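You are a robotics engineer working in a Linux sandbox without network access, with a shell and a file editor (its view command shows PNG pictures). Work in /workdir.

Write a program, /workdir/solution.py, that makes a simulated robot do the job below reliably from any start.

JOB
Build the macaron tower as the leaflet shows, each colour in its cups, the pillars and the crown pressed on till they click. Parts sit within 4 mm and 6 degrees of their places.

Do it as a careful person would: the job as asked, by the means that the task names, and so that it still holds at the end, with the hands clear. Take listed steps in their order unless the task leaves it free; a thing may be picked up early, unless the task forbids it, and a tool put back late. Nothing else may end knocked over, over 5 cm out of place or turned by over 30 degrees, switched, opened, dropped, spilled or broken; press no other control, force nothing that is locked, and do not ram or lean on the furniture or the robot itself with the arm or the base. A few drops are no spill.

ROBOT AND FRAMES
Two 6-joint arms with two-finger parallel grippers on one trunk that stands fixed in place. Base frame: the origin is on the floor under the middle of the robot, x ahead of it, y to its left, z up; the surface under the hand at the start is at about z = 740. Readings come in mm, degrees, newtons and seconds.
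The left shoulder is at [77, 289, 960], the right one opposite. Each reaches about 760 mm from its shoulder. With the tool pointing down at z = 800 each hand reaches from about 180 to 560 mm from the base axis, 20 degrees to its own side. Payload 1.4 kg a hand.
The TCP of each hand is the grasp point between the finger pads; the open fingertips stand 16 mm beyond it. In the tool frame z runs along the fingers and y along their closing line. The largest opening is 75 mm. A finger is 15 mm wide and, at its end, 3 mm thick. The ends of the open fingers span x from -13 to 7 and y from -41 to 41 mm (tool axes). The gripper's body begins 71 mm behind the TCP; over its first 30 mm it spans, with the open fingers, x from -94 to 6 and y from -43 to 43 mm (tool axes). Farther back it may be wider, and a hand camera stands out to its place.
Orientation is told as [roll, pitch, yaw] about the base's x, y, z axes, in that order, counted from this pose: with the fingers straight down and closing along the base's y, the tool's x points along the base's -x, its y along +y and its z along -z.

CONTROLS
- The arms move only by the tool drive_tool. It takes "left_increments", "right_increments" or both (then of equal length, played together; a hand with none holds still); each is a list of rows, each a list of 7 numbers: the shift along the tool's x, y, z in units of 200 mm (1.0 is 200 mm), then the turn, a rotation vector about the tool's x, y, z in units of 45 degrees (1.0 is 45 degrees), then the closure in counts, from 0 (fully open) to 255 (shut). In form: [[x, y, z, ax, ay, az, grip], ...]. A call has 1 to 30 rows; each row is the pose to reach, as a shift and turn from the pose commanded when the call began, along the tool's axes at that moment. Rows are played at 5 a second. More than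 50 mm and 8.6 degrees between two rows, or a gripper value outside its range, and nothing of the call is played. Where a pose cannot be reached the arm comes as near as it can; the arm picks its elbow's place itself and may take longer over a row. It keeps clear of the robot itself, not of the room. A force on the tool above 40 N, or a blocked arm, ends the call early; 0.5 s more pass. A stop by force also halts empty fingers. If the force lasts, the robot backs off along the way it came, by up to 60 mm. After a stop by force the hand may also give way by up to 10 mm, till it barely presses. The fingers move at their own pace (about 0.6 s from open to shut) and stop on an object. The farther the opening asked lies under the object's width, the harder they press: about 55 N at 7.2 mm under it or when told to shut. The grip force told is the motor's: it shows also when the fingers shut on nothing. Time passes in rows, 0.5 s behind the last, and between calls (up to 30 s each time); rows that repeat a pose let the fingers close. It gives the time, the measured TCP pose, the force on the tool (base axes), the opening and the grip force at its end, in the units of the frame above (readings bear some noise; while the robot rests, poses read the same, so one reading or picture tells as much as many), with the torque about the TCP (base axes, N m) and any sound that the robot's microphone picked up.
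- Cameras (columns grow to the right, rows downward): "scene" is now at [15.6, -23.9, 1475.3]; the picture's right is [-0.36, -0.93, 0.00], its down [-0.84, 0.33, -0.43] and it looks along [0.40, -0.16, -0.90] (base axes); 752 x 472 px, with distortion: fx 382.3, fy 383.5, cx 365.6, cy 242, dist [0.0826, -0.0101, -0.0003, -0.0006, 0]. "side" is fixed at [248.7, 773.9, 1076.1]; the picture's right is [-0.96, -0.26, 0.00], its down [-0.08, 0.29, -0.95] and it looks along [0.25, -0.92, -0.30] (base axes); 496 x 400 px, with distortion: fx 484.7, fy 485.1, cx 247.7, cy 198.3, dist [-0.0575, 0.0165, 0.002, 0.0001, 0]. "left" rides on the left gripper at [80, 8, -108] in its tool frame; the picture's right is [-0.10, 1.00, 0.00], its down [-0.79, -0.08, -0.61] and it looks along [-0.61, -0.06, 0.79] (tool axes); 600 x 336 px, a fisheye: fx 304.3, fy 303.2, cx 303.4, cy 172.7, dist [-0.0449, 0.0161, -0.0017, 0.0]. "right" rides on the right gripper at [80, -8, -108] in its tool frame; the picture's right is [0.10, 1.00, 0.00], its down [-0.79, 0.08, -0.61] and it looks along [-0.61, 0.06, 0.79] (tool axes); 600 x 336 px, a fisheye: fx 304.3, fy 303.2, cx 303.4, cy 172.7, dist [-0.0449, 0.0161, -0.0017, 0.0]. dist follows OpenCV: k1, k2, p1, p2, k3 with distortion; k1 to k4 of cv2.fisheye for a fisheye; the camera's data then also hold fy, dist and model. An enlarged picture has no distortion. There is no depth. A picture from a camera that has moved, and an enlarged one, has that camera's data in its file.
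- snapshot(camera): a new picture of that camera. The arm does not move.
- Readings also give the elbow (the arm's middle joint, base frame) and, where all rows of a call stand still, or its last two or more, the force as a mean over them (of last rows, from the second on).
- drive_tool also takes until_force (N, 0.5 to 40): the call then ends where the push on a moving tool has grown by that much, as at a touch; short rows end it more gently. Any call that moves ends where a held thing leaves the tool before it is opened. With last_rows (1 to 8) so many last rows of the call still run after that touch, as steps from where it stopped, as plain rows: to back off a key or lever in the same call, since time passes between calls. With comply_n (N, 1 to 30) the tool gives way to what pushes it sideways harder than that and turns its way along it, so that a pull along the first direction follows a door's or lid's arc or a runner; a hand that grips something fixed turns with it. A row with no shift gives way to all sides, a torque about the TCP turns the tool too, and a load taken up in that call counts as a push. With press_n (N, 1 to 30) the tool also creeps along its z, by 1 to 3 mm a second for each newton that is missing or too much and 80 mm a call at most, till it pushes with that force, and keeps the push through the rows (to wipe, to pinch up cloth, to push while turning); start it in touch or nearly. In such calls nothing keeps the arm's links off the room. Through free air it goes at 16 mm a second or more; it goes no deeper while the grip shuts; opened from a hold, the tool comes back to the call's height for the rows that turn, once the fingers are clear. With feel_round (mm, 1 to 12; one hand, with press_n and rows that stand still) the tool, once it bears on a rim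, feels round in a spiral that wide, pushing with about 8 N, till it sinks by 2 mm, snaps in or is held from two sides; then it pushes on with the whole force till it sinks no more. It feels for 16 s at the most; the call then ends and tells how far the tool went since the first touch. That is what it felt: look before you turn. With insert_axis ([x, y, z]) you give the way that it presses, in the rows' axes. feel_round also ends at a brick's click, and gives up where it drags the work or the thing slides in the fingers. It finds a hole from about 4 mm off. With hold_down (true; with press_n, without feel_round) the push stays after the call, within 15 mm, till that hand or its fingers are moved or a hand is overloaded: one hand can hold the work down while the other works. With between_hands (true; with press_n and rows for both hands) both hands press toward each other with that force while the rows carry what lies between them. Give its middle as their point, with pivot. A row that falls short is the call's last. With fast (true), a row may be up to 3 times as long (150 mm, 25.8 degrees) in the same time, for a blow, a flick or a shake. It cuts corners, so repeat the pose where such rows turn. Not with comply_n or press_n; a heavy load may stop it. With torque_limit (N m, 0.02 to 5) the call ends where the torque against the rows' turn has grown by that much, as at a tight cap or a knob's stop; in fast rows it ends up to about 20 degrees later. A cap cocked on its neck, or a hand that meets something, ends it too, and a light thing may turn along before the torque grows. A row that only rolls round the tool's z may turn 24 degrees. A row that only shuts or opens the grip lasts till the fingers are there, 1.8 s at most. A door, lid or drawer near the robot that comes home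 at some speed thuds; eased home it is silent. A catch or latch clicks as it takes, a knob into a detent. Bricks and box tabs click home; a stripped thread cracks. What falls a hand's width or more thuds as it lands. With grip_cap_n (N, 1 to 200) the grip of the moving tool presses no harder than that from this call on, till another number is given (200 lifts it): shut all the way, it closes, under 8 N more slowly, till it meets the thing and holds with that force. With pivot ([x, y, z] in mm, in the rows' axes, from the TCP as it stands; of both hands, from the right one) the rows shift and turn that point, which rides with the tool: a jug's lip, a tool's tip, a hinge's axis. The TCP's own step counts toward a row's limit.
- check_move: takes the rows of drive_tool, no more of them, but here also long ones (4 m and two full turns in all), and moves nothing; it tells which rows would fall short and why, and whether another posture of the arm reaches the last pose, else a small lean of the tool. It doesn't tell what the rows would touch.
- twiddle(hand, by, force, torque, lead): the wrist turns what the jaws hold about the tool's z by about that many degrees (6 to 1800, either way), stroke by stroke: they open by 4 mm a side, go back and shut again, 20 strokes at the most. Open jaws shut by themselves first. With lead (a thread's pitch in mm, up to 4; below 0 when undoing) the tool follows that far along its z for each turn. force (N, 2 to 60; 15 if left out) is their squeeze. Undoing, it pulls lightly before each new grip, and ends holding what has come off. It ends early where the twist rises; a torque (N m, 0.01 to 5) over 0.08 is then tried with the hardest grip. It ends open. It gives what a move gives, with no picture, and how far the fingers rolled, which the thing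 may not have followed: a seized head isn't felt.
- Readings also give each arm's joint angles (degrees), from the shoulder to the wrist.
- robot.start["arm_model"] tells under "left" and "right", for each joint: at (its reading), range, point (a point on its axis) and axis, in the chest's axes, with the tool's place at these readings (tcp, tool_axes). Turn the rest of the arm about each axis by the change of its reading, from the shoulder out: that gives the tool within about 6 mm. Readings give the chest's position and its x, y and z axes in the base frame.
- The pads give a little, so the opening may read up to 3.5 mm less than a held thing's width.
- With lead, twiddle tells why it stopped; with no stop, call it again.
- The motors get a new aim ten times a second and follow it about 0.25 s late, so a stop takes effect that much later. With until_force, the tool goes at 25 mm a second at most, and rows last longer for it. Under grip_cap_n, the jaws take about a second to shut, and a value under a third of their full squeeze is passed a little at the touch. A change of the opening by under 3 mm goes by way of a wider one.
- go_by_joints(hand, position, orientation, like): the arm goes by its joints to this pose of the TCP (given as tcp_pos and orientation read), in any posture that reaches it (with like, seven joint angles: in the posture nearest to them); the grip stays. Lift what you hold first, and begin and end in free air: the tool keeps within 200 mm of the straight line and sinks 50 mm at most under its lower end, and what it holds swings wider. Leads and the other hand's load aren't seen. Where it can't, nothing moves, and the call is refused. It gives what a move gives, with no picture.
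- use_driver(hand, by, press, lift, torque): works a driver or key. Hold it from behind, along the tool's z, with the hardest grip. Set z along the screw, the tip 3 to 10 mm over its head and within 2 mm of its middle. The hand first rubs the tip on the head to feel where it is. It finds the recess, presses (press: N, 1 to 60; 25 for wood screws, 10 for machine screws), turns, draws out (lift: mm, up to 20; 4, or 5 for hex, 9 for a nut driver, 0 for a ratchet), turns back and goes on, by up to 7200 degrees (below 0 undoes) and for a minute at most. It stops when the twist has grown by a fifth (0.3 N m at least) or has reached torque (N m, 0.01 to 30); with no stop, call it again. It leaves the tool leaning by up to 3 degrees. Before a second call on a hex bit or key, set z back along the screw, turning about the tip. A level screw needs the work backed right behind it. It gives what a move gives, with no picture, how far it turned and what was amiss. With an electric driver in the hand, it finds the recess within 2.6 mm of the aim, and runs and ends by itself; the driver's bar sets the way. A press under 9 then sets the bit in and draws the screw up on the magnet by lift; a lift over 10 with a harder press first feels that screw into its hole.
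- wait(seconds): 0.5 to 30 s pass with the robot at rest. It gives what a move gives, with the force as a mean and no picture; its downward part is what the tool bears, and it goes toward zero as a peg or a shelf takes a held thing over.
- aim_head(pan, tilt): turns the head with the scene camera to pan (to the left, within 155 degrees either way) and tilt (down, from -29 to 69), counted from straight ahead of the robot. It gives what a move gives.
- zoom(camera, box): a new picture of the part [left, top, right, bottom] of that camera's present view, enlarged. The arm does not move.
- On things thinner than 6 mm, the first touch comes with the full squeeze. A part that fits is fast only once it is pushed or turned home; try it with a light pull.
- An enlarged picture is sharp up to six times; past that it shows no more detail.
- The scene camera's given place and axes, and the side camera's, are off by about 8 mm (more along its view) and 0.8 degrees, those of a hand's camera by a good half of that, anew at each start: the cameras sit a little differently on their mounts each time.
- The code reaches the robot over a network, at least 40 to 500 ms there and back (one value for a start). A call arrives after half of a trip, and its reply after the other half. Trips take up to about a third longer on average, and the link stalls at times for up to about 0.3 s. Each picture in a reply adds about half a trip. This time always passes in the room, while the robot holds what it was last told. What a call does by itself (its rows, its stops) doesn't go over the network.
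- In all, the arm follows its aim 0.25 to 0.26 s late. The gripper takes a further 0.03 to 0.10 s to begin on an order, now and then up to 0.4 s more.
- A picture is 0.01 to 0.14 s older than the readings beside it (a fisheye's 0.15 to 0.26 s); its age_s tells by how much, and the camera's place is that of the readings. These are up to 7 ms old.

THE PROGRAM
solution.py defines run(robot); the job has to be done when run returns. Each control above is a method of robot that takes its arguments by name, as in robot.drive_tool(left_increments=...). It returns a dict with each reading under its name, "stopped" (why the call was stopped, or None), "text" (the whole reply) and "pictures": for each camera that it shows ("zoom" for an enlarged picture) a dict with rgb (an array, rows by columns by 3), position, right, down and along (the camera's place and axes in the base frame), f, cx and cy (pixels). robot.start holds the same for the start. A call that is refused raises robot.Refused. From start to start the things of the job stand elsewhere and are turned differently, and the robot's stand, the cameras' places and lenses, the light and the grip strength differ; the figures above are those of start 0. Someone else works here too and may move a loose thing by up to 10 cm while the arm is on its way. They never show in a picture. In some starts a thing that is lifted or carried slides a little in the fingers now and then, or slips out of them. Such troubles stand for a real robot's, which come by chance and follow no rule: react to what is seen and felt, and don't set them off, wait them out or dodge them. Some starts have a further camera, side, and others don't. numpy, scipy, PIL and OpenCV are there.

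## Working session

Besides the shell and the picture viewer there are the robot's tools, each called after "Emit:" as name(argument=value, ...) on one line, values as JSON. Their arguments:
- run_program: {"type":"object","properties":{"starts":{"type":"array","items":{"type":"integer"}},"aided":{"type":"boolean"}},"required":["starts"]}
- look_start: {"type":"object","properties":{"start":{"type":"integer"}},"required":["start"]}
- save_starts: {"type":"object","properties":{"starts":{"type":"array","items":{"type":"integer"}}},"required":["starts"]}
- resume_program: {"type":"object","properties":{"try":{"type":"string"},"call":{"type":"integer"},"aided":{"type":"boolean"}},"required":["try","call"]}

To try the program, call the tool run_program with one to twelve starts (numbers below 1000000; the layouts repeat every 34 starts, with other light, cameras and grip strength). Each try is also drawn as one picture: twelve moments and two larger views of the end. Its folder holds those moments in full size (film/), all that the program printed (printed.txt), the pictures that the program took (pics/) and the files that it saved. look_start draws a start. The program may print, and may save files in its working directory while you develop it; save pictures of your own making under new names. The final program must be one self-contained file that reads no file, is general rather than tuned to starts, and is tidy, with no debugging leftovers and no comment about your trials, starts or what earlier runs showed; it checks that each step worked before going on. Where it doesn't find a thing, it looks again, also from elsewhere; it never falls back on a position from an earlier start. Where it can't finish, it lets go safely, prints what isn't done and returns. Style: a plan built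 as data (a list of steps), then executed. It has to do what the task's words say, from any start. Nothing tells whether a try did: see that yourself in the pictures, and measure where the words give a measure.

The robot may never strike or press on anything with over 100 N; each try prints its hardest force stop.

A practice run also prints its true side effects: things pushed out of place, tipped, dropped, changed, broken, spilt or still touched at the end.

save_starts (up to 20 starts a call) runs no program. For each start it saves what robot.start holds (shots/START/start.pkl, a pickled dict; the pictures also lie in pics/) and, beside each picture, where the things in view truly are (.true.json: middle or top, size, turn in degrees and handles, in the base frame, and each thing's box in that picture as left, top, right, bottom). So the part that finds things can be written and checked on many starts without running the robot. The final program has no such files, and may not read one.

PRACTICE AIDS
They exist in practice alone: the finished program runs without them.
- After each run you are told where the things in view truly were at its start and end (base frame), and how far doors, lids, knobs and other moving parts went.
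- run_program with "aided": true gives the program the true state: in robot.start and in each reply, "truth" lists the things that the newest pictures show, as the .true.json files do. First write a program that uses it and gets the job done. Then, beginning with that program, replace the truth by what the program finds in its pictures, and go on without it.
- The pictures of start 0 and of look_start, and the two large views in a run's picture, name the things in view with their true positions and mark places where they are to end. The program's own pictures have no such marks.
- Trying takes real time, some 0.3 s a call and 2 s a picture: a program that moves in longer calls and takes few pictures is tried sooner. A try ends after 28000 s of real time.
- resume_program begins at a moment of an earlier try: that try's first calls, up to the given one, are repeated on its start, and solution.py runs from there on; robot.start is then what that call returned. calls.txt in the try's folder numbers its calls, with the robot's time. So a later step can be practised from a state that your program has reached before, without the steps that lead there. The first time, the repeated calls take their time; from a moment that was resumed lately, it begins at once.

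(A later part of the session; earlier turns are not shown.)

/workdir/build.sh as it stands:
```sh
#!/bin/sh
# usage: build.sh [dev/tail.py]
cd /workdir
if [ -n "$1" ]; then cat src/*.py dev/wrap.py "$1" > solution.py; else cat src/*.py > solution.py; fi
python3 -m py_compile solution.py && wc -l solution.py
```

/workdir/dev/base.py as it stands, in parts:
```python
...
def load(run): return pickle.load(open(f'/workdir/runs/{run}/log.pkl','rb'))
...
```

```bash
cd /workdir; cat src/70_grasp.py
```

```text
# ---------------------------------------------------------------------------------------------- choosing grasps

@dataclass(frozen=True)
class Grip:
    width: float      # of the part, where the pads hold it
    low: float        # the fingertips' height above its underside
    depth: float      # where its axis crosses the fingers, along the tool's z
    rise: float       # how far above the grasp the hand stops to look
    force: float


GRIPS = {
    "large tier": Grip(30, 11.5, 11, 45, 60), "small tier": Grip(30, 11.5, 11, 45, 60),
    "long pillar": Grip(26, 30, 4, 80, 60), "short pillar": Grip(26, 15, 4, 78, 60),
    "crown": Grip(48, 29, 6, 45, 60), "crown on its side": Grip(48, 12, 6, 45, 60),
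    "long pillar on its side": Grip(26, 5, 11, 45, 60), "short pillar on its side": Grip(26, 5, 11, 45, 60),
    **{name: Grip(41, 8, 10.5, 45, 25) for name in (*FLAVOURS, *ON_EDGE)},
}
PLAY = 14.0       # how much wider than a part the fingers open
BEARINGS = np.arange(0, 360, 15)
FINGERTIP = np.array([(7, 0, 16), (-2.5, 0, 16), (-10.9, 0, 8)])
# A slant tells how far the hand leans and is rolled, and how far short of a part's middle the fingertips stay.
EASY_SLANTS = [(lean, 0, 0) for lean in (0, 10, 20, -10, 30, -20)]
STEEP_SLANTS = EASY_SLANTS + [(38, 0, 0), (-28, 0, 0), (45, 0, 0), (-36, 0, 0), (-28, 0, -4)]
FAR_SLANTS = STEEP_SLANTS + [(49, 0, 4)]
UTMOST_SLANTS = FAR_SLANTS + [(51, 14, 5), (51, -14, 5), (55, 25, 5), (55, -25, 5)]
# Grasps on a gold part that lies on its side, as (bearing, lean): to stand it up, and to lay it elsewhere.
STANDING_UP = [(0, 50), (0, 45), (0, 40), (0, 54), (0, 35), (180, -36), (180, -30), (180, -22)]
LAYING = list(itertools.product((0, 180), (0, 15, -15, 30, -28, 45)))
# How much room the fingertips need: as a rule, and where nothing else will do.
LEAST_ROOMS = (1.5, 0.3)
SURE_BEND = 36.0  # with a straighter elbow a grasp may miss
# Where the fingertips bear on a macaron to drag it: behind its middle, beyond it, and above its underside.
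DRAG_SPOTS = ((27, 5, 17), (22, 3, 22), (17, 0, 24), (13.5, 0, 25))
# How the hand leans, is rolled and swings aside when its shut fingertips touch a far thing, or a near one.
FAR_TOUCHES = list(itertools.product((42, 50, 57, 62, 66, 70), (90, -90, 100, -100, 110, -110, 70, -70),
                                     (0, 9, -9, 15, -15)))
NEAR_TOUCHES = list(itertools.product((0, 15, -15, 30), (0, 45, -45, 90, -90), (0, 25, -25)))
DRAG_PRESS = 5.0  # how far under their touch the fingertips aim while they drag a thing
DRAG_SLIP = 12.0  # how much less than the fingertips the thing moves


def grasp_on(name, bearing, slant):
    """The tool's pose, in a part's own axes."""
    grip, axes, short = GRIPS[name], tool_axes(bearing, *slant[:2]), slant[2]
    x, y, _ = grip.depth * axes[:, 2] + short * toward(bearing)
    return Pose([-x, -y, grip.low + short - (FINGERTIP @ axes[2]).min()], axes)


def strain(q):
    spare = np.minimum(q - JOINT_RANGE[:, 0], JOINT_RANGE[:, 1] - q).min()
    return max(10 - spare, 0) / 2 + max(45 - q[2], 0) / 5 + abs(q[4] - 90) / 15 + abs(q[5]) / 70


class Site:
    """Tells how awkward it is for a hand to take or leave a part at a pose, among the given things."""

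    def __init__(self, hand, name, pose, things, least_room, least_bend=0.0, opening=None):
        self.hand, self.name, self.pose, self.known = hand, name, pose, {}
        self.least_room, self.least_bend = least_room, least_bend
        spheres = hand.tool_spheres(GRIPS[name].width + PLAY if opening is None else opening)
        self.gaps = hand.gaps(spheres, things, hand.other.joints_near(hand.other.rest))
        self.caution = np.clip(0.7 + np.hypot(spheres[:, 0], spheres[:, 2] - 16) / 60, 1, 3.2)

    def cost(self, grasp):
        tool, worst = self.pose @ grasp, 0.0
        snags = sum(rows_between(tool, snag) < 3.5 and flat_distance(tool.p, snag.p) < 40 for snag in self.hand.snags)
        for share in (0, 1, 0.4):
            q = self.hand.joints_for(raised(tool, share * GRIPS[self.name].rise), 4.0)
            if q is None or q[2] < self.least_bend or snags > 2:
                return np.inf
            gaps = self.gaps(q)
            room = min((gaps[:len(self.caution)] / self.caution).min(), gaps[len(self.caution):].min() / 3.5, 7.0)
            if room < self.least_room:
                return np.inf
            worst = max(worst, 30 / room - 30 / 7 + strain(q))
        return worst + 15 * snags

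    def costs(self, slant):
        """The cost from each bearing."""
        if slant not in self.known:
            self.known[slant] = np.array([self.cost(grasp_on(self.name, bearing, slant)) for bearing in BEARINGS])
        return self.known[slant]


@dataclass
class Way:
    """How a thing is moved: by which hand, with which grasp or touch, and to which pose."""
    cost: float
    hand: Hand
    grasp: Pose
    goal: Pose
    dragged: bool = False


def cheapest(ways):
    return min(filter(None, ways), key=lambda way: way.cost, default=None)


def way_between(start, end, slants):
    """The best way for a hand from one site to another. A tier has to arrive with its cups as they are wanted."""
    name, best = start.name, None
    period = 360 // len(SHAPES[name].cups) if SHAPES[name].colour == "white" else 15
    mismatch = np.where((BEARINGS[:, None] - BEARINGS) % period, np.inf, 0)
    for slant in slants:
        effort = np.abs(slant) @ [1, 2, 3] / (6 if name in FLAVOURS else 3) + 2 * (start.hand.name == "left")
        if (best is None or effort < best.cost) and np.isfinite(start.costs(slant)).any():
            costs = effort + start.costs(slant)[:, None] + end.costs(slant) + mismatch
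            take, put = np.unravel_index(costs.argmin(), costs.shape)
            if costs[take, put] < (best.cost if best else np.inf):
                goal = end.pose @ Pose([0, 0, 0], about_z(BEARINGS[put] - BEARINGS[take]))
                best = Way(costs[take, put], start.hand, grasp_on(name, BEARINGS[take], slant), goal)
    return best


def margins(room, points, others):
    """How far points on the table lie from the other things, the tray's rim, the leaflet and the table's edge."""
    x, y, _ = room.leaflet.local(points).T
    return np.min([np.hypot(*(points - other.pose.p).T[:2]) - other.shape.radius - 20 * other.built for other in others]
                  + [np.abs(room.outside_tray(points) + 6) - 6, -room.outside_table(points),
                     np.maximum(-x, np.abs(y) - LEAFLET_HALF_WIDTH)], axis=0)


def free_spots(room, thing):
    """Level places with room for a thing, those that suit the right hand first."""
    spots = np.moveaxis(np.mgrid[215:640:28, -680:380:28, TABLE:TABLE + 1], 0, -1).reshape(-1, 3)
    radius = 60 if thing.name in ON_SIDE else thing.shape.radius
    margin = margins(room, spots, [other for other in room.things if other is not thing]) - radius
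    cost = (0.25 * np.linalg.norm(spots - thing.pose.p, axis=1) + 2 * np.maximum(30 - margin, 0)
            + np.maximum(np.hypot(*(spots - SHOULDER["right"]).T[:2]) - 430, 0) + np.maximum(260 - spots[:, 0], 0))
    return [Pose([*spots[index, :2], room.ground(spots[index])]) for index in np.argsort(cost) if margin[index] > 14]


class Planner:
    """Finds ways to move one thing, as if some of the others were not there."""

    def __init__(self, hands, thing, least_room=LEAST_ROOMS[0], without=()):
        self.hands, self.room, self.thing, self.least_room = hands, hands[0].room, thing, least_room
        self.others = [other for other in self.room.things if other is not thing and other not in without]
        self.starts = self.sites(thing.pose, SURE_BEND)

    def sites(self, pose, least_bend=0.0):
        things = [Thing(self.thing.name, pose), *self.others]
        return [Site(hand, self.thing.name, pose, things, self.least_room, least_bend) for hand in self.hands]

    def way(self, starts, ends, slants):
        return cheapest(way_between(start, end, slants) for start, end in zip(starts, ends))

    def direct(self, goal):
        return self.way(self.starts, self.sites(goal), EASY_SLANTS)

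    def carry(self, goal, slants=None):
        """A way to a free spot from which the goal is easier."""
        slants = slants or (FAR_SLANTS if self.thing.name in FLAVOURS else STEEP_SLANTS)
        if not self.way(self.starts, self.starts, slants):
            return None
        ends, found, halfway = self.sites(goal), [], None
        for spot in free_spots(self.room, self.thing):
            if flat_distance(spot.p, self.thing.pose.p) > 60:
                way = self.way(self.starts, self.sites(Pose(spot.p, about_z(self.thing.pose.yaw))), slants)
                onward = way and self.way(self.sites(way.goal), ends, EASY_SLANTS)
                halfway = halfway or way
                if onward:
                    way.cost += onward.cost
                    found.append(way)
            if len(found) == 5:
                break
        return cheapest(found) or halfway

    def reach_for(self, goal):
        """Like carry, but at the very end of the arms' reach."""
        self.starts = self.sites(self.thing.pose)
        return self.carry(goal, UTMOST_SLANTS if self.thing.name in FLAVOURS else STEEP_SLANTS)

    def pulls(self, shoulder):
        """The free ways along the table that bring a far thing nearer to a shoulder, as (direction, length), the
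        best first."""
        place = self.thing.pose.p
        least = min(margins(self.room, place[None], self.others)[0] - 1, self.thing.shape.radius + 2)
        found = []
        for way in circle(48):
            path = place + np.arange(0, 170, 4)[:, None] * way
            path = path[np.cumprod(margins(self.room, path, self.others) > least) > 0]
            gain = flat_distance(place, shoulder) - np.maximum(np.hypot(*(path - shoulder).T[:2]), 660)
            if gain.max() > 3:
                found.append((np.max(gain / (30 + 4 * np.arange(len(path)))), way, 4 * gain.argmax()))
        return [(way, length) for _, way, length in sorted(found, key=lambda pull: -pull[0])]

    def drag(self, _):
        """A way to pull a far thing a little nearer with the shut fingertips, which bear on the rear of a macaron,
        or in a tier's foremost cup."""
        thing, place = self.thing, self.thing.pose.p
        shoulder = SHOULDER["left" if self.room.leaflet.local(place)[1] > 0 else "right"]
        for way, length in self.pulls(shoulder) if thing.shape.colour != "gold" else []:
            if thing.name in FLAVOURS:
                spots = [place - behind * way + beyond * toward(heading(place - shoulder)) + UP * z
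                         for behind, beyond, z in DRAG_SPOTS]
                stroke = min(length, 16)
            else:
                spots, stroke = [max(thing.pose.at(cup_places(thing.name)), key=way.dot)], min(length, 40)
            goal = thing.pose.shifted((stroke + DRAG_SLIP) * way)
            for spot in spots:
                found = self.stroke(spot, goal, FAR_TOUCHES)
                if found:
                    return found
        return None

    def topple(self, _):
        """A rising stroke that tips over a macaron on its edge, if possible toward the side with more room."""
        pose = self.thing.pose
        ways = np.outer([1, -1], pose.R[:, 1])
        for way in ways[np.argsort(-margins(self.room, pose.p + 25 * ways, self.others))]:
            spot, goal = pose.p - 30 * way + 17 * UP, pose.shifted(38 * way + 28 * UP)
            found = self.stroke(spot, goal, NEAR_TOUCHES + FAR_TOUCHES, [self.thing])
            if found:
                return found
        return None

    def stroke(self, spot, goal, touches, beside=()):
        """The best way to set the shut fingertips on a spot, beside some things, and to move them to a goal."""
        ways = []
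        for hand in self.hands:
            start = Site(hand, self.thing.name, self.thing.pose, [*self.others, *beside], self.least_room, opening=0)
            end = Site(hand, self.thing.name, goal, self.others, self.least_room, opening=0)
            for lean, roll, swing in touches:
                axes = tool_axes(heading(spot - SHOULDER[hand.name]) + swing, lean, roll)
                touch = self.thing.pose.inverse() @ Pose(spot + 2 * UP - axes @ FINGERTIP[:2].mean(0), axes)
                cost = abs(abs(roll) - 90) / 5 + max(start.cost(touch), end.cost(touch))
                ways.append(np.isfinite(cost) and Way(cost, hand, touch, goal, True))
        return cheapest(ways)

    def leave(self, hand, *grasps):
        """A way to a free spot at which a hand can leave the thing, and which suits each of the grasps."""
        turns, ways = [Pose([0, 0, 0], about_z(bearing)) for bearing in BEARINGS], []
        for spot in free_spots(self.room, self.thing):
            site = self.sites(spot)[self.hands.index(hand)]
            costs = [sum(site.cost(turned @ grasp) for grasp in grasps) for turned in turns]
            if np.isfinite(min(costs)):
                ways.append(Way(min(costs) + 0.3 * len(ways), hand, grasps[0], spot @ turns[np.argmin(costs)]))
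            if len(ways) == 12:
                break
        return cheapest(ways)

    def takes(self, options):
        """Those of the grasps that a hand can make, the easiest first."""
        grasps = [grasp_on(self.thing.name, bearing, (lean, 0, 0)) for bearing, lean in options]
        ways = [Way(start.cost(grasp), start.hand, grasp, None) for start in self.starts for grasp in grasps]
        return sorted((way for way in ways if np.isfinite(way.cost)), key=lambda way: way.cost)

    def stand_up(self, _):
        """A way to take a gold part that lies on its side with the hand leaning one way, and to leave it upright
        with the hand leaning the other."""
        standing, ways = Planner(self.hands, Thing(ON_SIDE[self.thing.name], self.thing.pose), self.least_room), []
        standing.others, upended = self.others, lying(self.thing.name).inverse()
        for take in self.takes(STANDING_UP):
            put = standing.leave(take.hand, upended @ take.grasp)
            ways.append(put and Way(take.cost + put.cost, take.hand, take.grasp, put.goal @ upended))
        return cheapest(ways)

    def lay_ready(self, _):
        """A way to lay a gold part where it can be stood up."""
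        ready = [grasp_on(self.thing.name, bearing, (lean, 0, 0)) for bearing, lean in STANDING_UP[:3]]
        return next(filter(None, (self.leave(take.hand, take.grasp, *ready) for take in self.takes(LAYING))), None)
```

```bash
cd /workdir; cat src/80_build.py
```

```text
# ---------------------------------------------------------------------------------------------- building

ATTEMPTS = 12
CLOSE_BOX = [190, 20, 415, 245]
PIN_LENGTH = 14.0
DROP = 3.5
MOST_OFF = (2.0, 2.3, 2.6, 2.9, 3.2)     # how far off a macaron may sit, from attempt to attempt
PECKS = [np.zeros(3)] + [toward(angle) * radius for radius in (1.8, 3.4) for angle in range(0, 360, 60)]


def place_for(step, room):
    """Where a step's part belongs."""
    action, _, host_name, *cup = step
    host = room.one(host_name)
    if action == "fill":
        offset = toward(cup[0]) * host.shape.cup_circle + UP * host.shape.floor
    else:
        offset = UP * host.shape.seat
    return Pose(host.pose.at(offset), room.one("base").pose.R)


class Builder:
    def __init__(self, robot):
        self.room, readings = Room(), dict(robot.start)
        self.hands = right, left = [Hand(robot, name, readings, self.room) for name in ("right", "left")]
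        right.other, left.other = left, right
        self.done, self.lost_at, self.rolls = {}, None, ROLLS

    # ---- seeing

    def look(self, hand):
        view = hand.look()
        review(self.room, view)
        return view

    def views_of(self, hand, thing, first=None):
        """Pictures of a thing: from the given pose if that may show it, then from other sides."""
        if first and self.room.is_in_sight(first.at(hand.mount.p), thing.pose.p):
            if np.linalg.norm(hand.pose.p - first.p) > 6:
                hand.travel(first)
            yield self.look(hand)
        for distances, rolls in (((210, 250, 300), (0, 60, -60, 90, -90)), ((330, 400), (-70, 70, 0))):
            for pose, _ in viewpoints(hand, thing.pose.p, distances, rolls, (0, 15, -12, 30, 42), 15):
                hand.travel(pose)
                yield self.look(hand)
                break

    def lose(self, thing):
        self.room.things.remove(thing)
        self.lost_at = np.array([*thing.pose.p[:2], self.room.ground(thing.pose.p)])

    def locate(self, hand, thing, first):
        """Finds out just where a loose thing is."""
        for view in self.views_of(hand, thing, first):
            if flat_distance(thing.pose.p, self.room.deck.pose.p) < 100:
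                sight_tower(self.room, view)
            for reach in (6, 16):
                fit = sight(self.room, view, thing, [reach, reach, 2, 1, 1, reach], reach)
                if fit.good and filled(view, thing.name, fit.pose, self.room.around(fit.pose.p, [thing])) > 0.5:
                    thing.pose = upright(fit.pose)
                    return
        self.lose(thing)
        raise Trouble(f"the {thing.name} is not where it was")

    def sight_load(self, view):
        """Corrects how the load lies in the fingers."""
        hand, load = view.hand, view.hand.load
        if load.shape.colour != "white":
            view = hand.look(CLOSE_BOX)
        others = self.room.around(load.pose.p, [load])
        for spread, reach in (([1.5, 0.5, 1.5, 0.5, 2, 1], 3.0), ([6, 1, 6, 2, 8, 8], 10.0)):
            fit = fit_part(view, load.name, load.pose, spread, others, reach, view.tool.R)
            if fit.good:
                load.pose, hand.hold = fit.pose, view.tool.inverse() @ fit.pose
                return
        raise Trouble(f"the {load.name} does not show between the fingers")

    def find_tower(self, hand):
        """Looks for the tower from farther off, in case it has been shifted."""
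        for roll in (0, 50, -50):
            view = look_at(hand, self.room.one("base").pose.p, rolls=(roll,))
            if view and (sight_tower(self.room, view) or seek_tower(self.room, view)):
                return

    def search(self, names):
        """Looks for missing things: round the place where one was lost, then over the whole table. After a search
        in vain, the next one is made from other sides."""
        looks = [(hand, np.array([x, y, TABLE]), self.rolls) for hand in self.hands for x, y in SEARCH[hand.name]]
        if self.lost_at is not None:
            nearest = min(self.hands, key=lambda hand: flat_distance(SHOULDER[hand.name], self.lost_at))
            looks = [(nearest, self.lost_at, (roll,)) for roll in (0, 70, -70)] + looks
        views = []
        for hand, point, rolls in looks:
            if not any(missing(self.room)[name] for name in names):
                return
            hand.other.park()
            views = [*views[-2:], *filter(None, [look_at(hand, point, rolls=rolls)])]
            find_missing(self.room, views, FALLEN)
        self.rolls = np.roll(self.rolls, -1)

    # ---- handling

    def grasp(self, thing, way):
        hand, grip, expected = way.hand, GRIPS[thing.name], thing.pose
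        hand.other.park()
        if abs(hand.opening - grip.width - PLAY) > 2:
            hand.set_opening(grip.width + PLAY)
        self.locate(hand, thing, raised(expected @ way.grasp, grip.rise))
        if flat_distance(expected.p, thing.pose.p) > 12 or abs(wrap(expected.yaw - thing.pose.yaw)) > 8:
            raise Trouble(f"the {thing.name} has been moved")
        is_in_cup = thing.name in FLAVOURS and thing.pose.p[2] > TABLE + TRAY_RIM
        grasp = (thing.pose @ way.grasp).shifted(is_in_cup * CUP_HEIGHT / 2 * UP)
        hover = raised(grasp, grip.rise)
        if flat_distance(hand.pose.p, hover.p) > 15 or rows_between(hand.pose, hover) > 1:
            hand.travel(hover)
        hand.lower(grasp)
        hand.set_opening(0, grip_cap_n=grip.force)
        if not -5 < hand.opening - grip.width < 4:
            hand.snag(f"the fingers did not close on the {thing.name}")
        jolt = hand.pose.p - grasp.p
        hold = hand.pose.inverse() @ thing.pose.shifted(jolt - np.clip(jolt, -8, 8))
        hand.load, hand.hold, thing.host = thing, hold.shifted([0, -hold.at(UP * grip.low)[1], 0]), None

    def take(self, thing, way):
        self.grasp(thing, way)
        way.hand.rise(GRIPS[thing.name].rise)

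    def let_go(self, hand):
        thing = hand.load
        hand.set_opening(GRIPS[thing.name].width + PLAY)
        if thing.name in ON_SIDE and thing.pose.tilt > 45:
            thing.name, thing.pose = ON_SIDE[thing.name], thing.pose @ lying(thing.name)
        thing.pose, hand.load = upright(thing.pose), None
        hand.rise(GRIPS[thing.name].rise)

    def put_down(self, hand, goal):
        hand.travel(goal.shifted(40 * UP) @ hand.hold.inverse())
        depth = 12
        with contextlib.suppress(Trouble):
            self.sight_load(self.look(hand))
            depth = 3
        tool = goal @ hand.hold.inverse()
        hand.glide(tool.shifted(12 * UP))
        hand.glide(tool.shifted(-depth * UP), 0.2, touching=True)
        if hand.pose.p[2] > tool.p[2] + 14:
            hand.snag(f"something is under the {hand.load.name}")
        self.let_go(hand)

    def drag(self, thing, way):
        hand, expected = way.hand, thing.pose
        hand.other.park()
        hand.set_opening(0, grip_cap_n=25)
        self.locate(hand, thing, (expected @ way.grasp).shifted(45 * UP))
        if flat_distance(expected.p, thing.pose.p) > 12:
            raise Trouble(f"the {thing.name} has been moved")
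        touch, pull = thing.pose @ way.grasp, way.goal.p - expected.p
        hand.travel(touch.shifted(35 * UP))
        hand.glide(touch.shifted(12 * UP), 0.2)
        hand.settle(touch.shifted(12 * UP), 3.0)
        start = touch.shifted(-DRAG_PRESS * UP)
        hand.glide(start, 0.2, touching=True)
        hand.glide(start.shifted(pull), 0.12, start, touching=True)
        thing.name = ON_EDGE.get(thing.name, thing.name)
        thing.pose = thing.pose.shifted((pull - DRAG_SLIP * unit(pull)) * [1, 1, 0])
        hand.rise(45)
        with contextlib.suppress(Trouble):
            self.locate(hand, thing, hand.pose)

    def line_up(self, step, way, height):
        """Brings the load above its place. Gives the tool's pose with the load in that place."""
        hand = way.hand
        hand.travel(way.goal.shifted(height * UP) @ hand.hold.inverse())
        view = self.look(hand)
        self.sight_load(view)
        if not sight_tower(self.room, view) and step[0] != "stack":
            hand.snags.append(hand.pose)
            self.find_tower(hand)
            raise Trouble("the tower does not show where it was")
        return Pose(place_for(step, self.room).p, way.goal.R) @ hand.hold.inverse()

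    def fill(self, step, way):
        """A macaron is dropped the last bit into a tier, which gives way to it; elsewhere it is nestled in."""
        hand, goal = way.hand, self.line_up(step, way, 35)
        hand.lower(goal.shifted(DROP * UP), 1.2)
        if "tier" not in step[2]:
            middle = Pose((goal @ hand.hold).p)
            path = [hand.joints_near(Pose(middle.p - 6 * UP, about_z(angle)) @ middle.inverse() @ goal)
                    for angle in (0, 4, 0, -4, 0)]
            hand.follow([hand.joints] + path, 0.25, touching=True)

    def thread(self, hand, goal, top):
        """Lowers the load over a pin whose tip it meets at a height above its goal, feeling about for the hole.
        Gives the goal at which it went over."""
        for peck in PECKS:
            above = goal.shifted(peck + (top + 4) * UP)
            hand.glide(above)
            hand.settle(above, 1.0)
            hand.glide(goal.shifted(peck + (top - 10) * UP), 0.1, touching=True)
            if hand.pose.p[2] < goal.p[2] + top - 6:
                return goal.shifted(peck)
        hand.snag(f"the {hand.load.name} does not go over its pin")

    def press(self, step, way):
        hand = way.hand
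        hand.clicked = False
        goal = self.thread(hand, self.line_up(step, way, 55), PIN_LENGTH)
        hand.push(goal, (5, 10, 15, 21, 28), lambda: hand.clicked)

    def stack(self, step, way):
        hand = way.hand
        goal = self.thread(hand, self.line_up(step, way, 60), PIN_LENGTH + hand.load.shape.seat)
        hand.push(goal, (1, 7, 14), lambda: hand.pose.p[2] < goal.p[2] + 5)

    def untwist(self, most_twist):
        """Turns the top plate back where it has been turned, by the macarons that sit in it."""
        for step, thing in reversed(self.done.items()):
            deck, twist = self.room.deck, self.room.twist
            if abs(twist) > most_twist and thing.host is deck and thing.name in FLAVOURS:
                way = Planner(self.hands, thing).direct(thing.pose)
                if way:
                    back = about_z(-np.clip(twist + np.sign(twist), -15, 15))
                    self.grasp(thing, way)
                    way.hand.glide(Pose(deck.pose.p, back) @ Pose(-deck.pose.p) @ way.hand.pose, 0.1, touching=True)
                    self.let_go(way.hand)
                    self.inspect(step, way.hand, thing, MOST_OFF[-1])

    def sight_in_cup(self, hand, thing, place):
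        """Finds a macaron where it was let go, or in the middle of its cup. Tells whether it showed."""
        view, others = hand.look(CLOSE_BOX), self.room.around(place.p, [thing])
        fit = max((fit_part(view, thing.name, guess, [3, 3, 0.3, 0.5, 0.5, 0.1], others)
                   for guess in (Pose([*thing.pose.p[:2], place.p[2]]), place)), key=lambda fit: fit.share * fit.good)
        if fit.good:
            thing.pose = upright(fit.pose)
        return fit.good

    def inspect(self, step, hand, thing, most_off):
        """Makes sure that a part sits in its place, and from then on counts it as part of the tower."""
        host, is_macaron = self.room.one(step[2]), step[0] == "fill"
        if not is_macaron:
            thing.pose, thing.host = place_for(step, self.room), host
        for view in self.views_of(hand, thing, hand.pose):
            if sight_tower(self.room, view):
                place = place_for(step, self.room)
                if not is_macaron and sight(self.room, view, thing, [3, 3, 3, 0.5, 0.5, 1], 4.0).good:
                    return
                if is_macaron and self.sight_in_cup(hand, thing, place):
                    if flat_distance(thing.pose.p, place.p) > most_off:
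                        raise Trouble(f"the {thing.name} macaron sits askew")
                    thing.host = host
                    return
        self.lose(thing)
        raise Trouble(f"the {thing.name} is not to be seen in its place")

    # ---- the steps

    def move(self, thing, way):
        if way.dragged:
            self.drag(thing, way)
        else:
            self.take(thing, way)
            self.put_down(way.hand, way.goal)

    def in_the_way(self, thing, method, goal, least_room):
        """The fewest neighbours without which a method of moving the thing would work."""
        neighbours = sorted((other for other in self.room.things if other is not thing and not other.built
                             and flat_distance(other.pose.p, thing.pose.p) < 190 + other.shape.radius),
                            key=lambda other: flat_distance(other.pose.p, thing.pose.p))
        if not method(Planner(self.hands, thing, least_room, neighbours), goal):
            return []
        for other in neighbours[::-1]:
            if method(Planner(self.hands, thing, least_room, set(neighbours) - {other}), goal):
                neighbours.remove(other)
        return neighbours

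    def moves_for(self, thing, goal, least_room):
        """Moves that would help to bring a thing nearer, as (thing, method), the surest first."""
        obstacles, methods = [], [Planner.carry, Planner.drag, Planner.reach_for]
        if thing.name in FALLEN:
            methods = [Planner.topple] if thing.name in ON_EDGE else [Planner.stand_up, Planner.lay_ready]
        for method in methods:
            yield thing, method
            for other in self.in_the_way(thing, method, goal, least_room):
                obstacles.append(other)
                yield other, Planner.carry
        yield from itertools.product(obstacles, (Planner.drag, Planner.reach_for))

    def bring_nearer(self, thing, goal):
        for least_room in LEAST_ROOMS:
            for moved, method in self.moves_for(thing, goal, least_room):
                way = method(Planner(self.hands, moved, least_room), goal)
                if way:
                    return self.move(moved, way)
        raise Trouble(f"the {thing.name} is out of reach")

    def make_room(self):
        """Carries away whatever the growing tower would put out of reach."""
        future = Room()
        future.things.append(self.room.one("base"))
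        for step in PLAN:
            goal = place_for(step, future)
            for thing in self.room.loose(step[1]) if step in self.to_do[1:] else []:
                if flat_distance(thing.pose.p, goal.p) < 200 + thing.shape.radius:
                    planner = Planner(self.hands, thing)
                    planner.others += future.things
                    hemmed_in = planner.sites(thing.pose)
                    way = not planner.way(hemmed_in, hemmed_in, EASY_SLANTS) and planner.carry(goal)
                    if way:
                        self.move(thing, way)
            future.things.append(Thing(step[1], goal))

    def fetch(self, step):
        """Takes up a step's part, after bringing it nearer where needed. Gives the way to its place."""
        name = step[1]
        for _ in range(20):
            self.search([name])
            if missing(self.room)[name]:
                raise Trouble(f"the {name} is not to be seen")
            goal = place_for(step, self.room)
            fallen = [thing for thing in self.room.things if thing.name in FALLEN]
            things = sorted(self.room.loose(name), key=lambda thing: flat_distance(thing.pose.p, goal.p))
            for thing in [] if fallen else things:
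                way = Planner(self.hands, thing).direct(goal)
                if way:
                    self.take(thing, way)
                    return way
            self.bring_nearer(min(fallen or things, key=lambda thing: thing.pose.p[0]), goal)
        raise Trouble(f"the {name} does not come within reach")

    def attempt(self, step, most_off):
        self.make_room()
        way = self.fetch(step)
        thing = way.hand.load
        getattr(self, step[0])(step, way)
        self.let_go(way.hand)
        self.inspect(step, way.hand, thing, most_off)
        self.done[step] = thing
        self.untwist(2.5 if step[2] == self.room.deck.name and step[0] == "fill" else 4.5)

    def free_hands(self):
        """Leaves each hand open and empty, above the work."""
        for hand in self.hands:
            if hand.load and hand.opening < GRIPS[hand.load.name].width - 8:
                self.lose(hand.load)
                hand.load = None
            if not hand.load and hand.grip == 255:
                hand.set_opening(max(hand.opening + PLAY, 40))
            if hand.clearance()(hand.joints) < 15:
                with contextlib.suppress(Trouble):
                    hand.rise(45)
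            if hand.load:
                way = Planner(self.hands, hand.load).leave(hand, hand.hold.inverse())
                if not way:
                    raise Trouble(f"there is no room to put the {hand.load.name} down")
                self.put_down(hand, way.goal)

    @property
    def to_do(self):
        return [step for step in PLAN if step not in self.done or not self.done[step].built]

    def carry_out(self):
        """Works through the plan. A step that does not come off is tried again."""
        tries, in_trouble = Counter(), False
        while self.to_do:
            step = self.to_do[0]
            tries[step] += 1
            try:
                if in_trouble:
                    self.free_hands()
                self.attempt(step, MOST_OFF[min(tries[step], len(MOST_OFF)) - 1])
                in_trouble = False
            except Trouble:
                in_trouble = True
                if tries[step] >= ATTEMPTS:
                    raise

    def build(self):
        survey(self.room, *self.hands)
        self.search(list(missing(self.room)))
        base = self.room.one("base")
        base.pose = Pose(base.pose.p, about_z(-90 + wrap(base.pose.yaw + 90, 60)))
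        self.carry_out()

    def withdraw(self):
        """Puts down whatever is held, and takes both hands away from the work."""
        for _ in range(3):
            with contextlib.suppress(Trouble):
                self.free_hands()
                for hand in self.hands:
                    hand.park()
                return
        print("The hands could not be taken back to their rest.")


def run(robot):
    builder = Builder(robot)
    try:
        builder.build()
        print("The tower is built.")
    except Trouble as trouble:
        print(f"Stopped, since {trouble}. Not done:", "; ".join(" ".join(map(str, step)) for step in builder.to_do))
    finally:
        builder.withdraw()
```

```bash
cd /workdir; cat dev/wrap.py; sed -n 635,650p runs/045_start152/calls.txt; grep -n -E "STEP|TROUBLE|SEARCH" runs/045_start152/notes.txt | sed -n 15,40p; python3 - <<'E'
import pickle
print(sorted(pickle.load(open('/workdir/runs/045_start152/states.pkl','rb'))))
print(sorted(pickle.load(open('/workdir/runs/045_start152/views.pkl','rb')))[-60:])
E
```

```text
# ---- dev wrapper: logs replies, can replay an earlier try
import pickle, time, traceback, json, glob, os
np.set_printoptions(precision=1, suppress=True, linewidth=200)
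class Rec:
    def __init__(s, robot, replay=None, upto=10**9):
        s.robot = robot; s.log = []; s.old = []; s.Refused = getattr(robot, 'Refused', type('R', (Exception,), {})); s.upto = upto
        if replay:
            s.old = pickle.load(open(f'/workdir/runs/{replay}/log.pkl', 'rb')); s.start = s.old[0]['r']
        else: s.start = robot.start
        s.log.append(dict(c='start', r=s.pack(s.start))); s.t0 = time.time(); s.inrobot = 0; s.truth = s.start.get('truth')
    def pack(s, r):
        r = dict(r); r['pictures'] = {k: {**p, 'rgb': p['rgb'] if isinstance(p['rgb'], bytes) else cv2.imencode('.png', p['rgb'])[1].tobytes()} for k, p in (r.get('pictures') or {}).items()}; return r
    def __getattr__(s, c):
        def f(**k):
            n = len(s.log); t = time.time()
            if n < len(s.old) and n <= s.upto:
                assert s.old[n]['c'] == c, (n, c, s.old[n]['c'])
                s.log.append(s.old[n]); r = dict(s.old[n]['r'])
                r['pictures'] = {a: {**p, 'rgb': cv2.imdecode(np.frombuffer(p['rgb'], 'u1'), 1)} for a, p in r['pictures'].items()}
            else:
                if s.robot is None: raise SystemExit('replay over')
                r = getattr(s.robot, c)(**k); s.log.append(dict(c=c, k=k, r=s.pack(r)))
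            s.inrobot += time.time() - t
            if r.get('truth'): s.truth = r['truth']
            return r
        return f
    def save(s):
        pickle.dump(s.log, open('log.pkl', 'wb')); print('calls', len(s.log), 'wall %.0f in robot %.0f' % (time.time() - s.t0, s.inrobot))
REC = None
def note(*a): print(f'[{len(REC.log)-1 if REC else 0}]', *a, file=NOTES, flush=True)
import sys
NOTES = sys.stdout
def setup(robot):
    room, readings = Room(), dict(robot.start)
    hands = {name: Hand(robot, name, readings, room) for name in SIDE}
    hands['left'].other, hands['right'].other = hands['right'], hands['left']
    return room, hands
def wrapped(main, replay=None, upto=10**9):
    def run(robot):
        global REC, NOTES
        REC = Rec(robot, replay, upto); NOTES = open('notes.txt', 'w')
        try: main(REC)
        except Exception as e: traceback.print_exc(file=NOTES); NOTES.flush(); print('EXC',repr(e))
        finally: REC.save()
    return run
635 1375.6 s drive_tool
636 1377.2 s drive_tool
637 1379.2 s drive_tool
638 1380.8 s drive_tool
639 1382.8 s drive_tool
640 1385.2 s drive_tool
641 1388.1 s drive_tool
642 1389.1 s go_by_joints
643 1390.4 s drive_tool
644 1392.2 s drive_tool
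645 1395.2 s drive_tool
646 1395.5 s snapshot
647 1400.1 s drive_tool
648 1400.4 s snapshot
649 1405.1 s drive_tool
650 1408.3 s drive_tool
365:[521] STEP 14 ('fill', 'purple', 'small tier', 30) t 1138.4
384:[544] STEP 15 ('fill', 'purple', 'small tier', 150) t 1182.5
413:[583] STEP 16 ('fill', 'purple', 'small tier', 270) t 1265.7
444:[631] STEP 17 ('press', 'crown', 'small tier') t 1364.4
454:[643]   !! TROUBLE in follow : the right hand was stopped: stopped in row 7 (right hand): the held thing left the tool; the commanded pose is now the measured one
456:[644]  SEARCH ['crown']
457:[673]   !! TROUBLE in attempt : the crown is not to be seen
458:[673]  SEARCH ['crown']
459:[704]   !! TROUBLE in attempt : the crown is not to be seen
460:[704]  SEARCH ['crown']
461:[734]   !! TROUBLE in attempt : the crown is not to be seen
462:[734]  SEARCH ['crown']
463:[766]   !! TROUBLE in attempt : the crown is not to be seen
464:[766]  SEARCH ['crown']
465:[796]   !! TROUBLE in attempt : the crown is not to be seen
466:[796]  SEARCH ['crown']
467:[827]   !! TROUBLE in attempt : the crown is not to be seen
468:[827]  SEARCH ['crown']
469:[858]   !! TROUBLE in attempt : the crown is not to be seen
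470:[858]  SEARCH ['crown']
471:[888]   !! TROUBLE in attempt : the crown is not to be seen
472:[888]  SEARCH ['crown']
473:[920]   !! TROUBLE in attempt : the crown is not to be seen
474:[920]  SEARCH ['crown']
475:[950]   !! TROUBLE in attempt : the crown is not to be seen
476:[950]  SEARCH ['crown']
[46, 83, 105, 138, 154, 241, 277, 297, 318, 344, 389, 420, 451, 473, 521, 544, 583, 631]
[842, 844, 846, 848, 852, 854, 856, 858, 861, 863, 866, 868, 870, 872, 874, 876, 878, 882, 884, 886, 888, 891, 893, 896, 900, 902, 904, 906, 908, 910, 914, 916, 918, 920, 923, 925, 928, 930, 932, 934, 936, 938, 940, 944, 946, 948, 950, 954, 956, 959, 962, 964, 966, 968, 970, 972, 975, 977, 979, 981]
```

```bash
cd /workdir; echo "STATE=('045_start152',646); LOST=np.array([490,-356,740.])" > dev/cfg.py; ./build.sh dev/full.py
```

```text
2289 solution.py
```

Emit:
resume_program(try="045_start152", call=646)

```text
start 152: the program ran to its end; ended at 1546 s after 71 calls; force stops 0; side effects: none; picture: runs/046_start152/film.png
truly, at the start (base frame, mm): tower base middle [493.0, -147.0, 762.0], turned -172.0 degrees; large tier middle [425.0, -446.0, 751.0], turned -156.0 degrees; small tier middle [667.0, -618.0, 751.0], turned -148.0 degrees; pink display macaron middle [427.0, 328.0, 753.0], turned -69.0 degrees; yellow display macaron middle [473.0, 76.0, 757.0], turned -90.0 degrees; pink display macaron middle [781.0, 159.0, 753.0], turned 42.0 degrees; yellow display macaron middle [386.0, 55.0, 757.0], turned 153.0 degrees; pink display macaron middle [577.0, 208.0, 757.0], turned 72.0 degrees; yellow display macaron middle [416.0, 145.0, 757.0], turned 173.0 degrees; green display macaron middle [473.0, 143.0, 757.0], turned -90.0 degrees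; brown display macaron middle [560.0, 134.0, 757.0], turned -21.0 degrees; green display macaron middle [674.0, 210.0, 757.0], turned -90.0 degrees; brown display macaron middle [682.0, 72.0, 757.0], turned 120.0 degrees; purple display macaron middle [573.0, 329.0, 753.0], turned -109.0 degrees; purple display macaron middle [488.0, 8.0, 753.0], turned 24.0 degrees; purple display macaron middle [500.0, 300.0, 753.0], turned 72.0 degrees
truly, at the end (base frame, mm): tower base middle [493.0, -147.0, 762.0], turned -172.0 degrees; large tier middle [493.0, -147.0, 833.0], turned -112.0 degrees; small tier middle [493.0, -147.0, 891.0], turned 10.0 degrees; pink display macaron middle [467.0, -210.0, 771.0], turned -151.0 degrees; yellow display macaron middle [535.0, -201.0, 771.0], turned -156.0 degrees; pink display macaron middle [451.0, -94.0, 771.0], turned -8.0 degrees; yellow display macaron middle [518.0, -84.0, 771.0], turned 131.0 degrees; pink display macaron middle [560.0, -138.0, 771.0], turned -152.0 degrees; yellow display macaron middle [425.0, -157.0, 771.0], turned 151.0 degrees; green display macaron middle [512.0, -195.0, 840.0], turned -111.0 degrees; brown display macaron middle [540.0, -127.0, 840.0], turned 124.0 degrees; green display macaron middle [473.0, -99.0, 840.0], turned -81.0 degrees; brown display macaron middle [445.0, -167.0, 840.0], turned 98.0 degrees; purple display macaron middle [452.0, -132.0, 898.0], turned 145.0 degrees; purple display macaron middle [500.0, -189.0, 898.0], turned -59.0 degrees; purple display macaron middle [525.0, -119.0, 898.0], turned -55.0 degrees
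calls 72 wall 271 in robot 266
```

```bash
cd /workdir; cat runs/046_start152/notes.txt | cut -c1-200; cat runs/046_start152/printed.txt
```

```text
[0] STEP 17 ('press', 'crown', 'small tier') t 1395.5
[0]  SEARCH ['crown']
[2]  take crown on its side [ 490.6 -355.5  740. ] right lean 50 cost 2.1 -> [ 387.8 -344.   772.5]
[3]   jaw 62.0 [-0.5 -0.4 -0.9]
[5]   located crown on its side [-4.4 -1.8  3.4  2.1]
[6]   settled 0 [-0.2  0.3  0.5]
[7]   touch [-0.6  0.2  0.3 -0.2  0.1  0. ] F [-1.7  0.7  1.3]
[8]   jaw 0 [0.2 0.3 0.4]
[9]   held w 47.7 off [ 0.3  0.  -0.6]
[13]   load [-1.4  0.  -1.8  0.1 -1.3 -0. ]
[15]   touch [-3.   0.6  5.1  0.1  0.7  0.1] F [-3.7  0.9  2.8]
[16]   jaw 62.0 [0.3 0.2 1. ]
[17]  take crown [ 407.8 -343.1  743.1] right lean 10 cost 6.1 -> [ 479.9 -145.8  904.5]
[18]   located crown [-0.3 -2.4  0.1 -0. ]
[20]   settled 0 [0.4 0.1 1.2]
[21]   touch [-0.8  0.3  0.2 -0.   0.4  0. ] F [0.4 0.  0.5]
[22]   jaw 0 [-0.8 -0.2 -0.2]
[23]   held w 48.0 off [ 1.9 -0.5  0. ]
[24]   SHORT [20.1  7.5  1.6]
[26]   load [ 0.3 -0.1  0.2  0.2  0.6 -0.1]
[26]   tower small tier [1.3 0.8 2.6 0.1] z0 2.6 twist 2.0 
[29]   settled 2 [ 0.1 -0.9  0.4]
[30]   touch [-1.  -0.1  5.7 -0.  -0.2  0.2] F [2.5 0.1 2.3]
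[31]   settled 0 [ 0.2 -0.3 -1.9]
[32]   touch [ 0.3 -0.3 -0.1  0.1  0.1 -0.2] F [3.9 1.5 0.6]
[33]   touch [-0.5  0.4  2.5 -0.  -0.2  0.3] F [3.3 1.1 2.4]
[34]   >> {} heard: snap at [ 479.2 -145.6  949.6] F [3.8 0.8 2.9]
[34]   touch [-1.3  0.5  6.3  0.  -0.3  0.4] F [3.8 0.8 2.9]
[34]   PUSHED 2
[35]   jaw 62.0 [ 0.2 -0.6 -0.1]
[37]   tower small tier [ 0.9  0.1 -0.6  0.3] z0 2.0 twist 2.2 
[37]   VERDICT crown [ 2.5  0.5 -3.2] 0.85 41
[37] STEP 18 ('fill', 'blue', 'crown', 0) t 1475.3
[37]  take blue [321.1 198.1 742.2] right lean 30 cost 8.7 -> [ 482.2 -144.9  946. ]
[38]   jaw 55.0 [ 0.2 -0.3 -0.2]
[40]   located blue [-0.9 -2.   4.6  0.2]
[41]   settled 0 [0.3 0.2 0.4]
[42]   touch [-1.1  0.7  0.   0.1 -0.1  0.1] F [-0.3  0.5  1.1]
[43]   jaw 0 [ 0.4 -0.9 -0.5]
[44]   held w 39.8 off [0.7 0.4 0.5]
[47]   load [-0.1 -0.3 -1.1  0.1 -3.4 -0.2]
[47]   tower small tier [-0.5 -2.2 -3.3 -0.2] z0 -1.3 twist 2.0 
[48]   settled 0 [-0.4  0.9 -1.9]
[49]   touch [-0.5 -0.5 -1.  -0.   0.2  0.2] F [0.  0.  0.5]
[51]   jaw 55.0 [ 0.3 -0.1  0.8]
[53]   tower small tier [-1.3  0.3  0.2 -0.2] z0 -1.2 twist 1.8 
[54]   VERDICT blue [ 3.  -0.1  0.2] True
[54]   !! TROUBLE in attempt : the blue macaron sits askew
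[54]  take blue [ 483.4 -146.8  943. ] right lean 20 cost 7.9 -> [ 480.4 -146.7  942.8]
[55]   tower small tier [-0.2 -0.   0.   0. ] z0 -1.2 twist 1.8 
[55]   located blue [-0.9 -0.9  0.9 -0.7]
[57]   settled 0 [ 0.1 -1.1  0.5]
[58]   touch [-0.3  1.   1.9  0.  -0.  -0.1] F [2.2 0.9 1.7]
[59]   jaw 0 [-1.  -1.5 -1.1]
[60]   held w 39.8 off [-0.7  1.2 -3.3]
[63]   load [-0.9 -0.4 -1.5 -0.1 -2.6  0. ]
[63]   tower small tier [ 0.4 -0.4  2.  -0.2] z0 0.8 twist 1.7 
[64]   settled 0 [ 0.5  0.7 -2.2]
[65]   touch [-0.2  0.5 -0.9 -0.1  0.   0.2] F [2.  0.2 1. ]
[67]   jaw 55.0 [ 0.  -0.1  0.1]
[69]   tower small tier [0.3 1.1 0.1 0.1] z0 1.0 twist 1.8 
[70]   VERDICT blue [ 1.4 -1.1  0. ] True
[71] FINISHED
calls 72 wall 271 in robot 266
```

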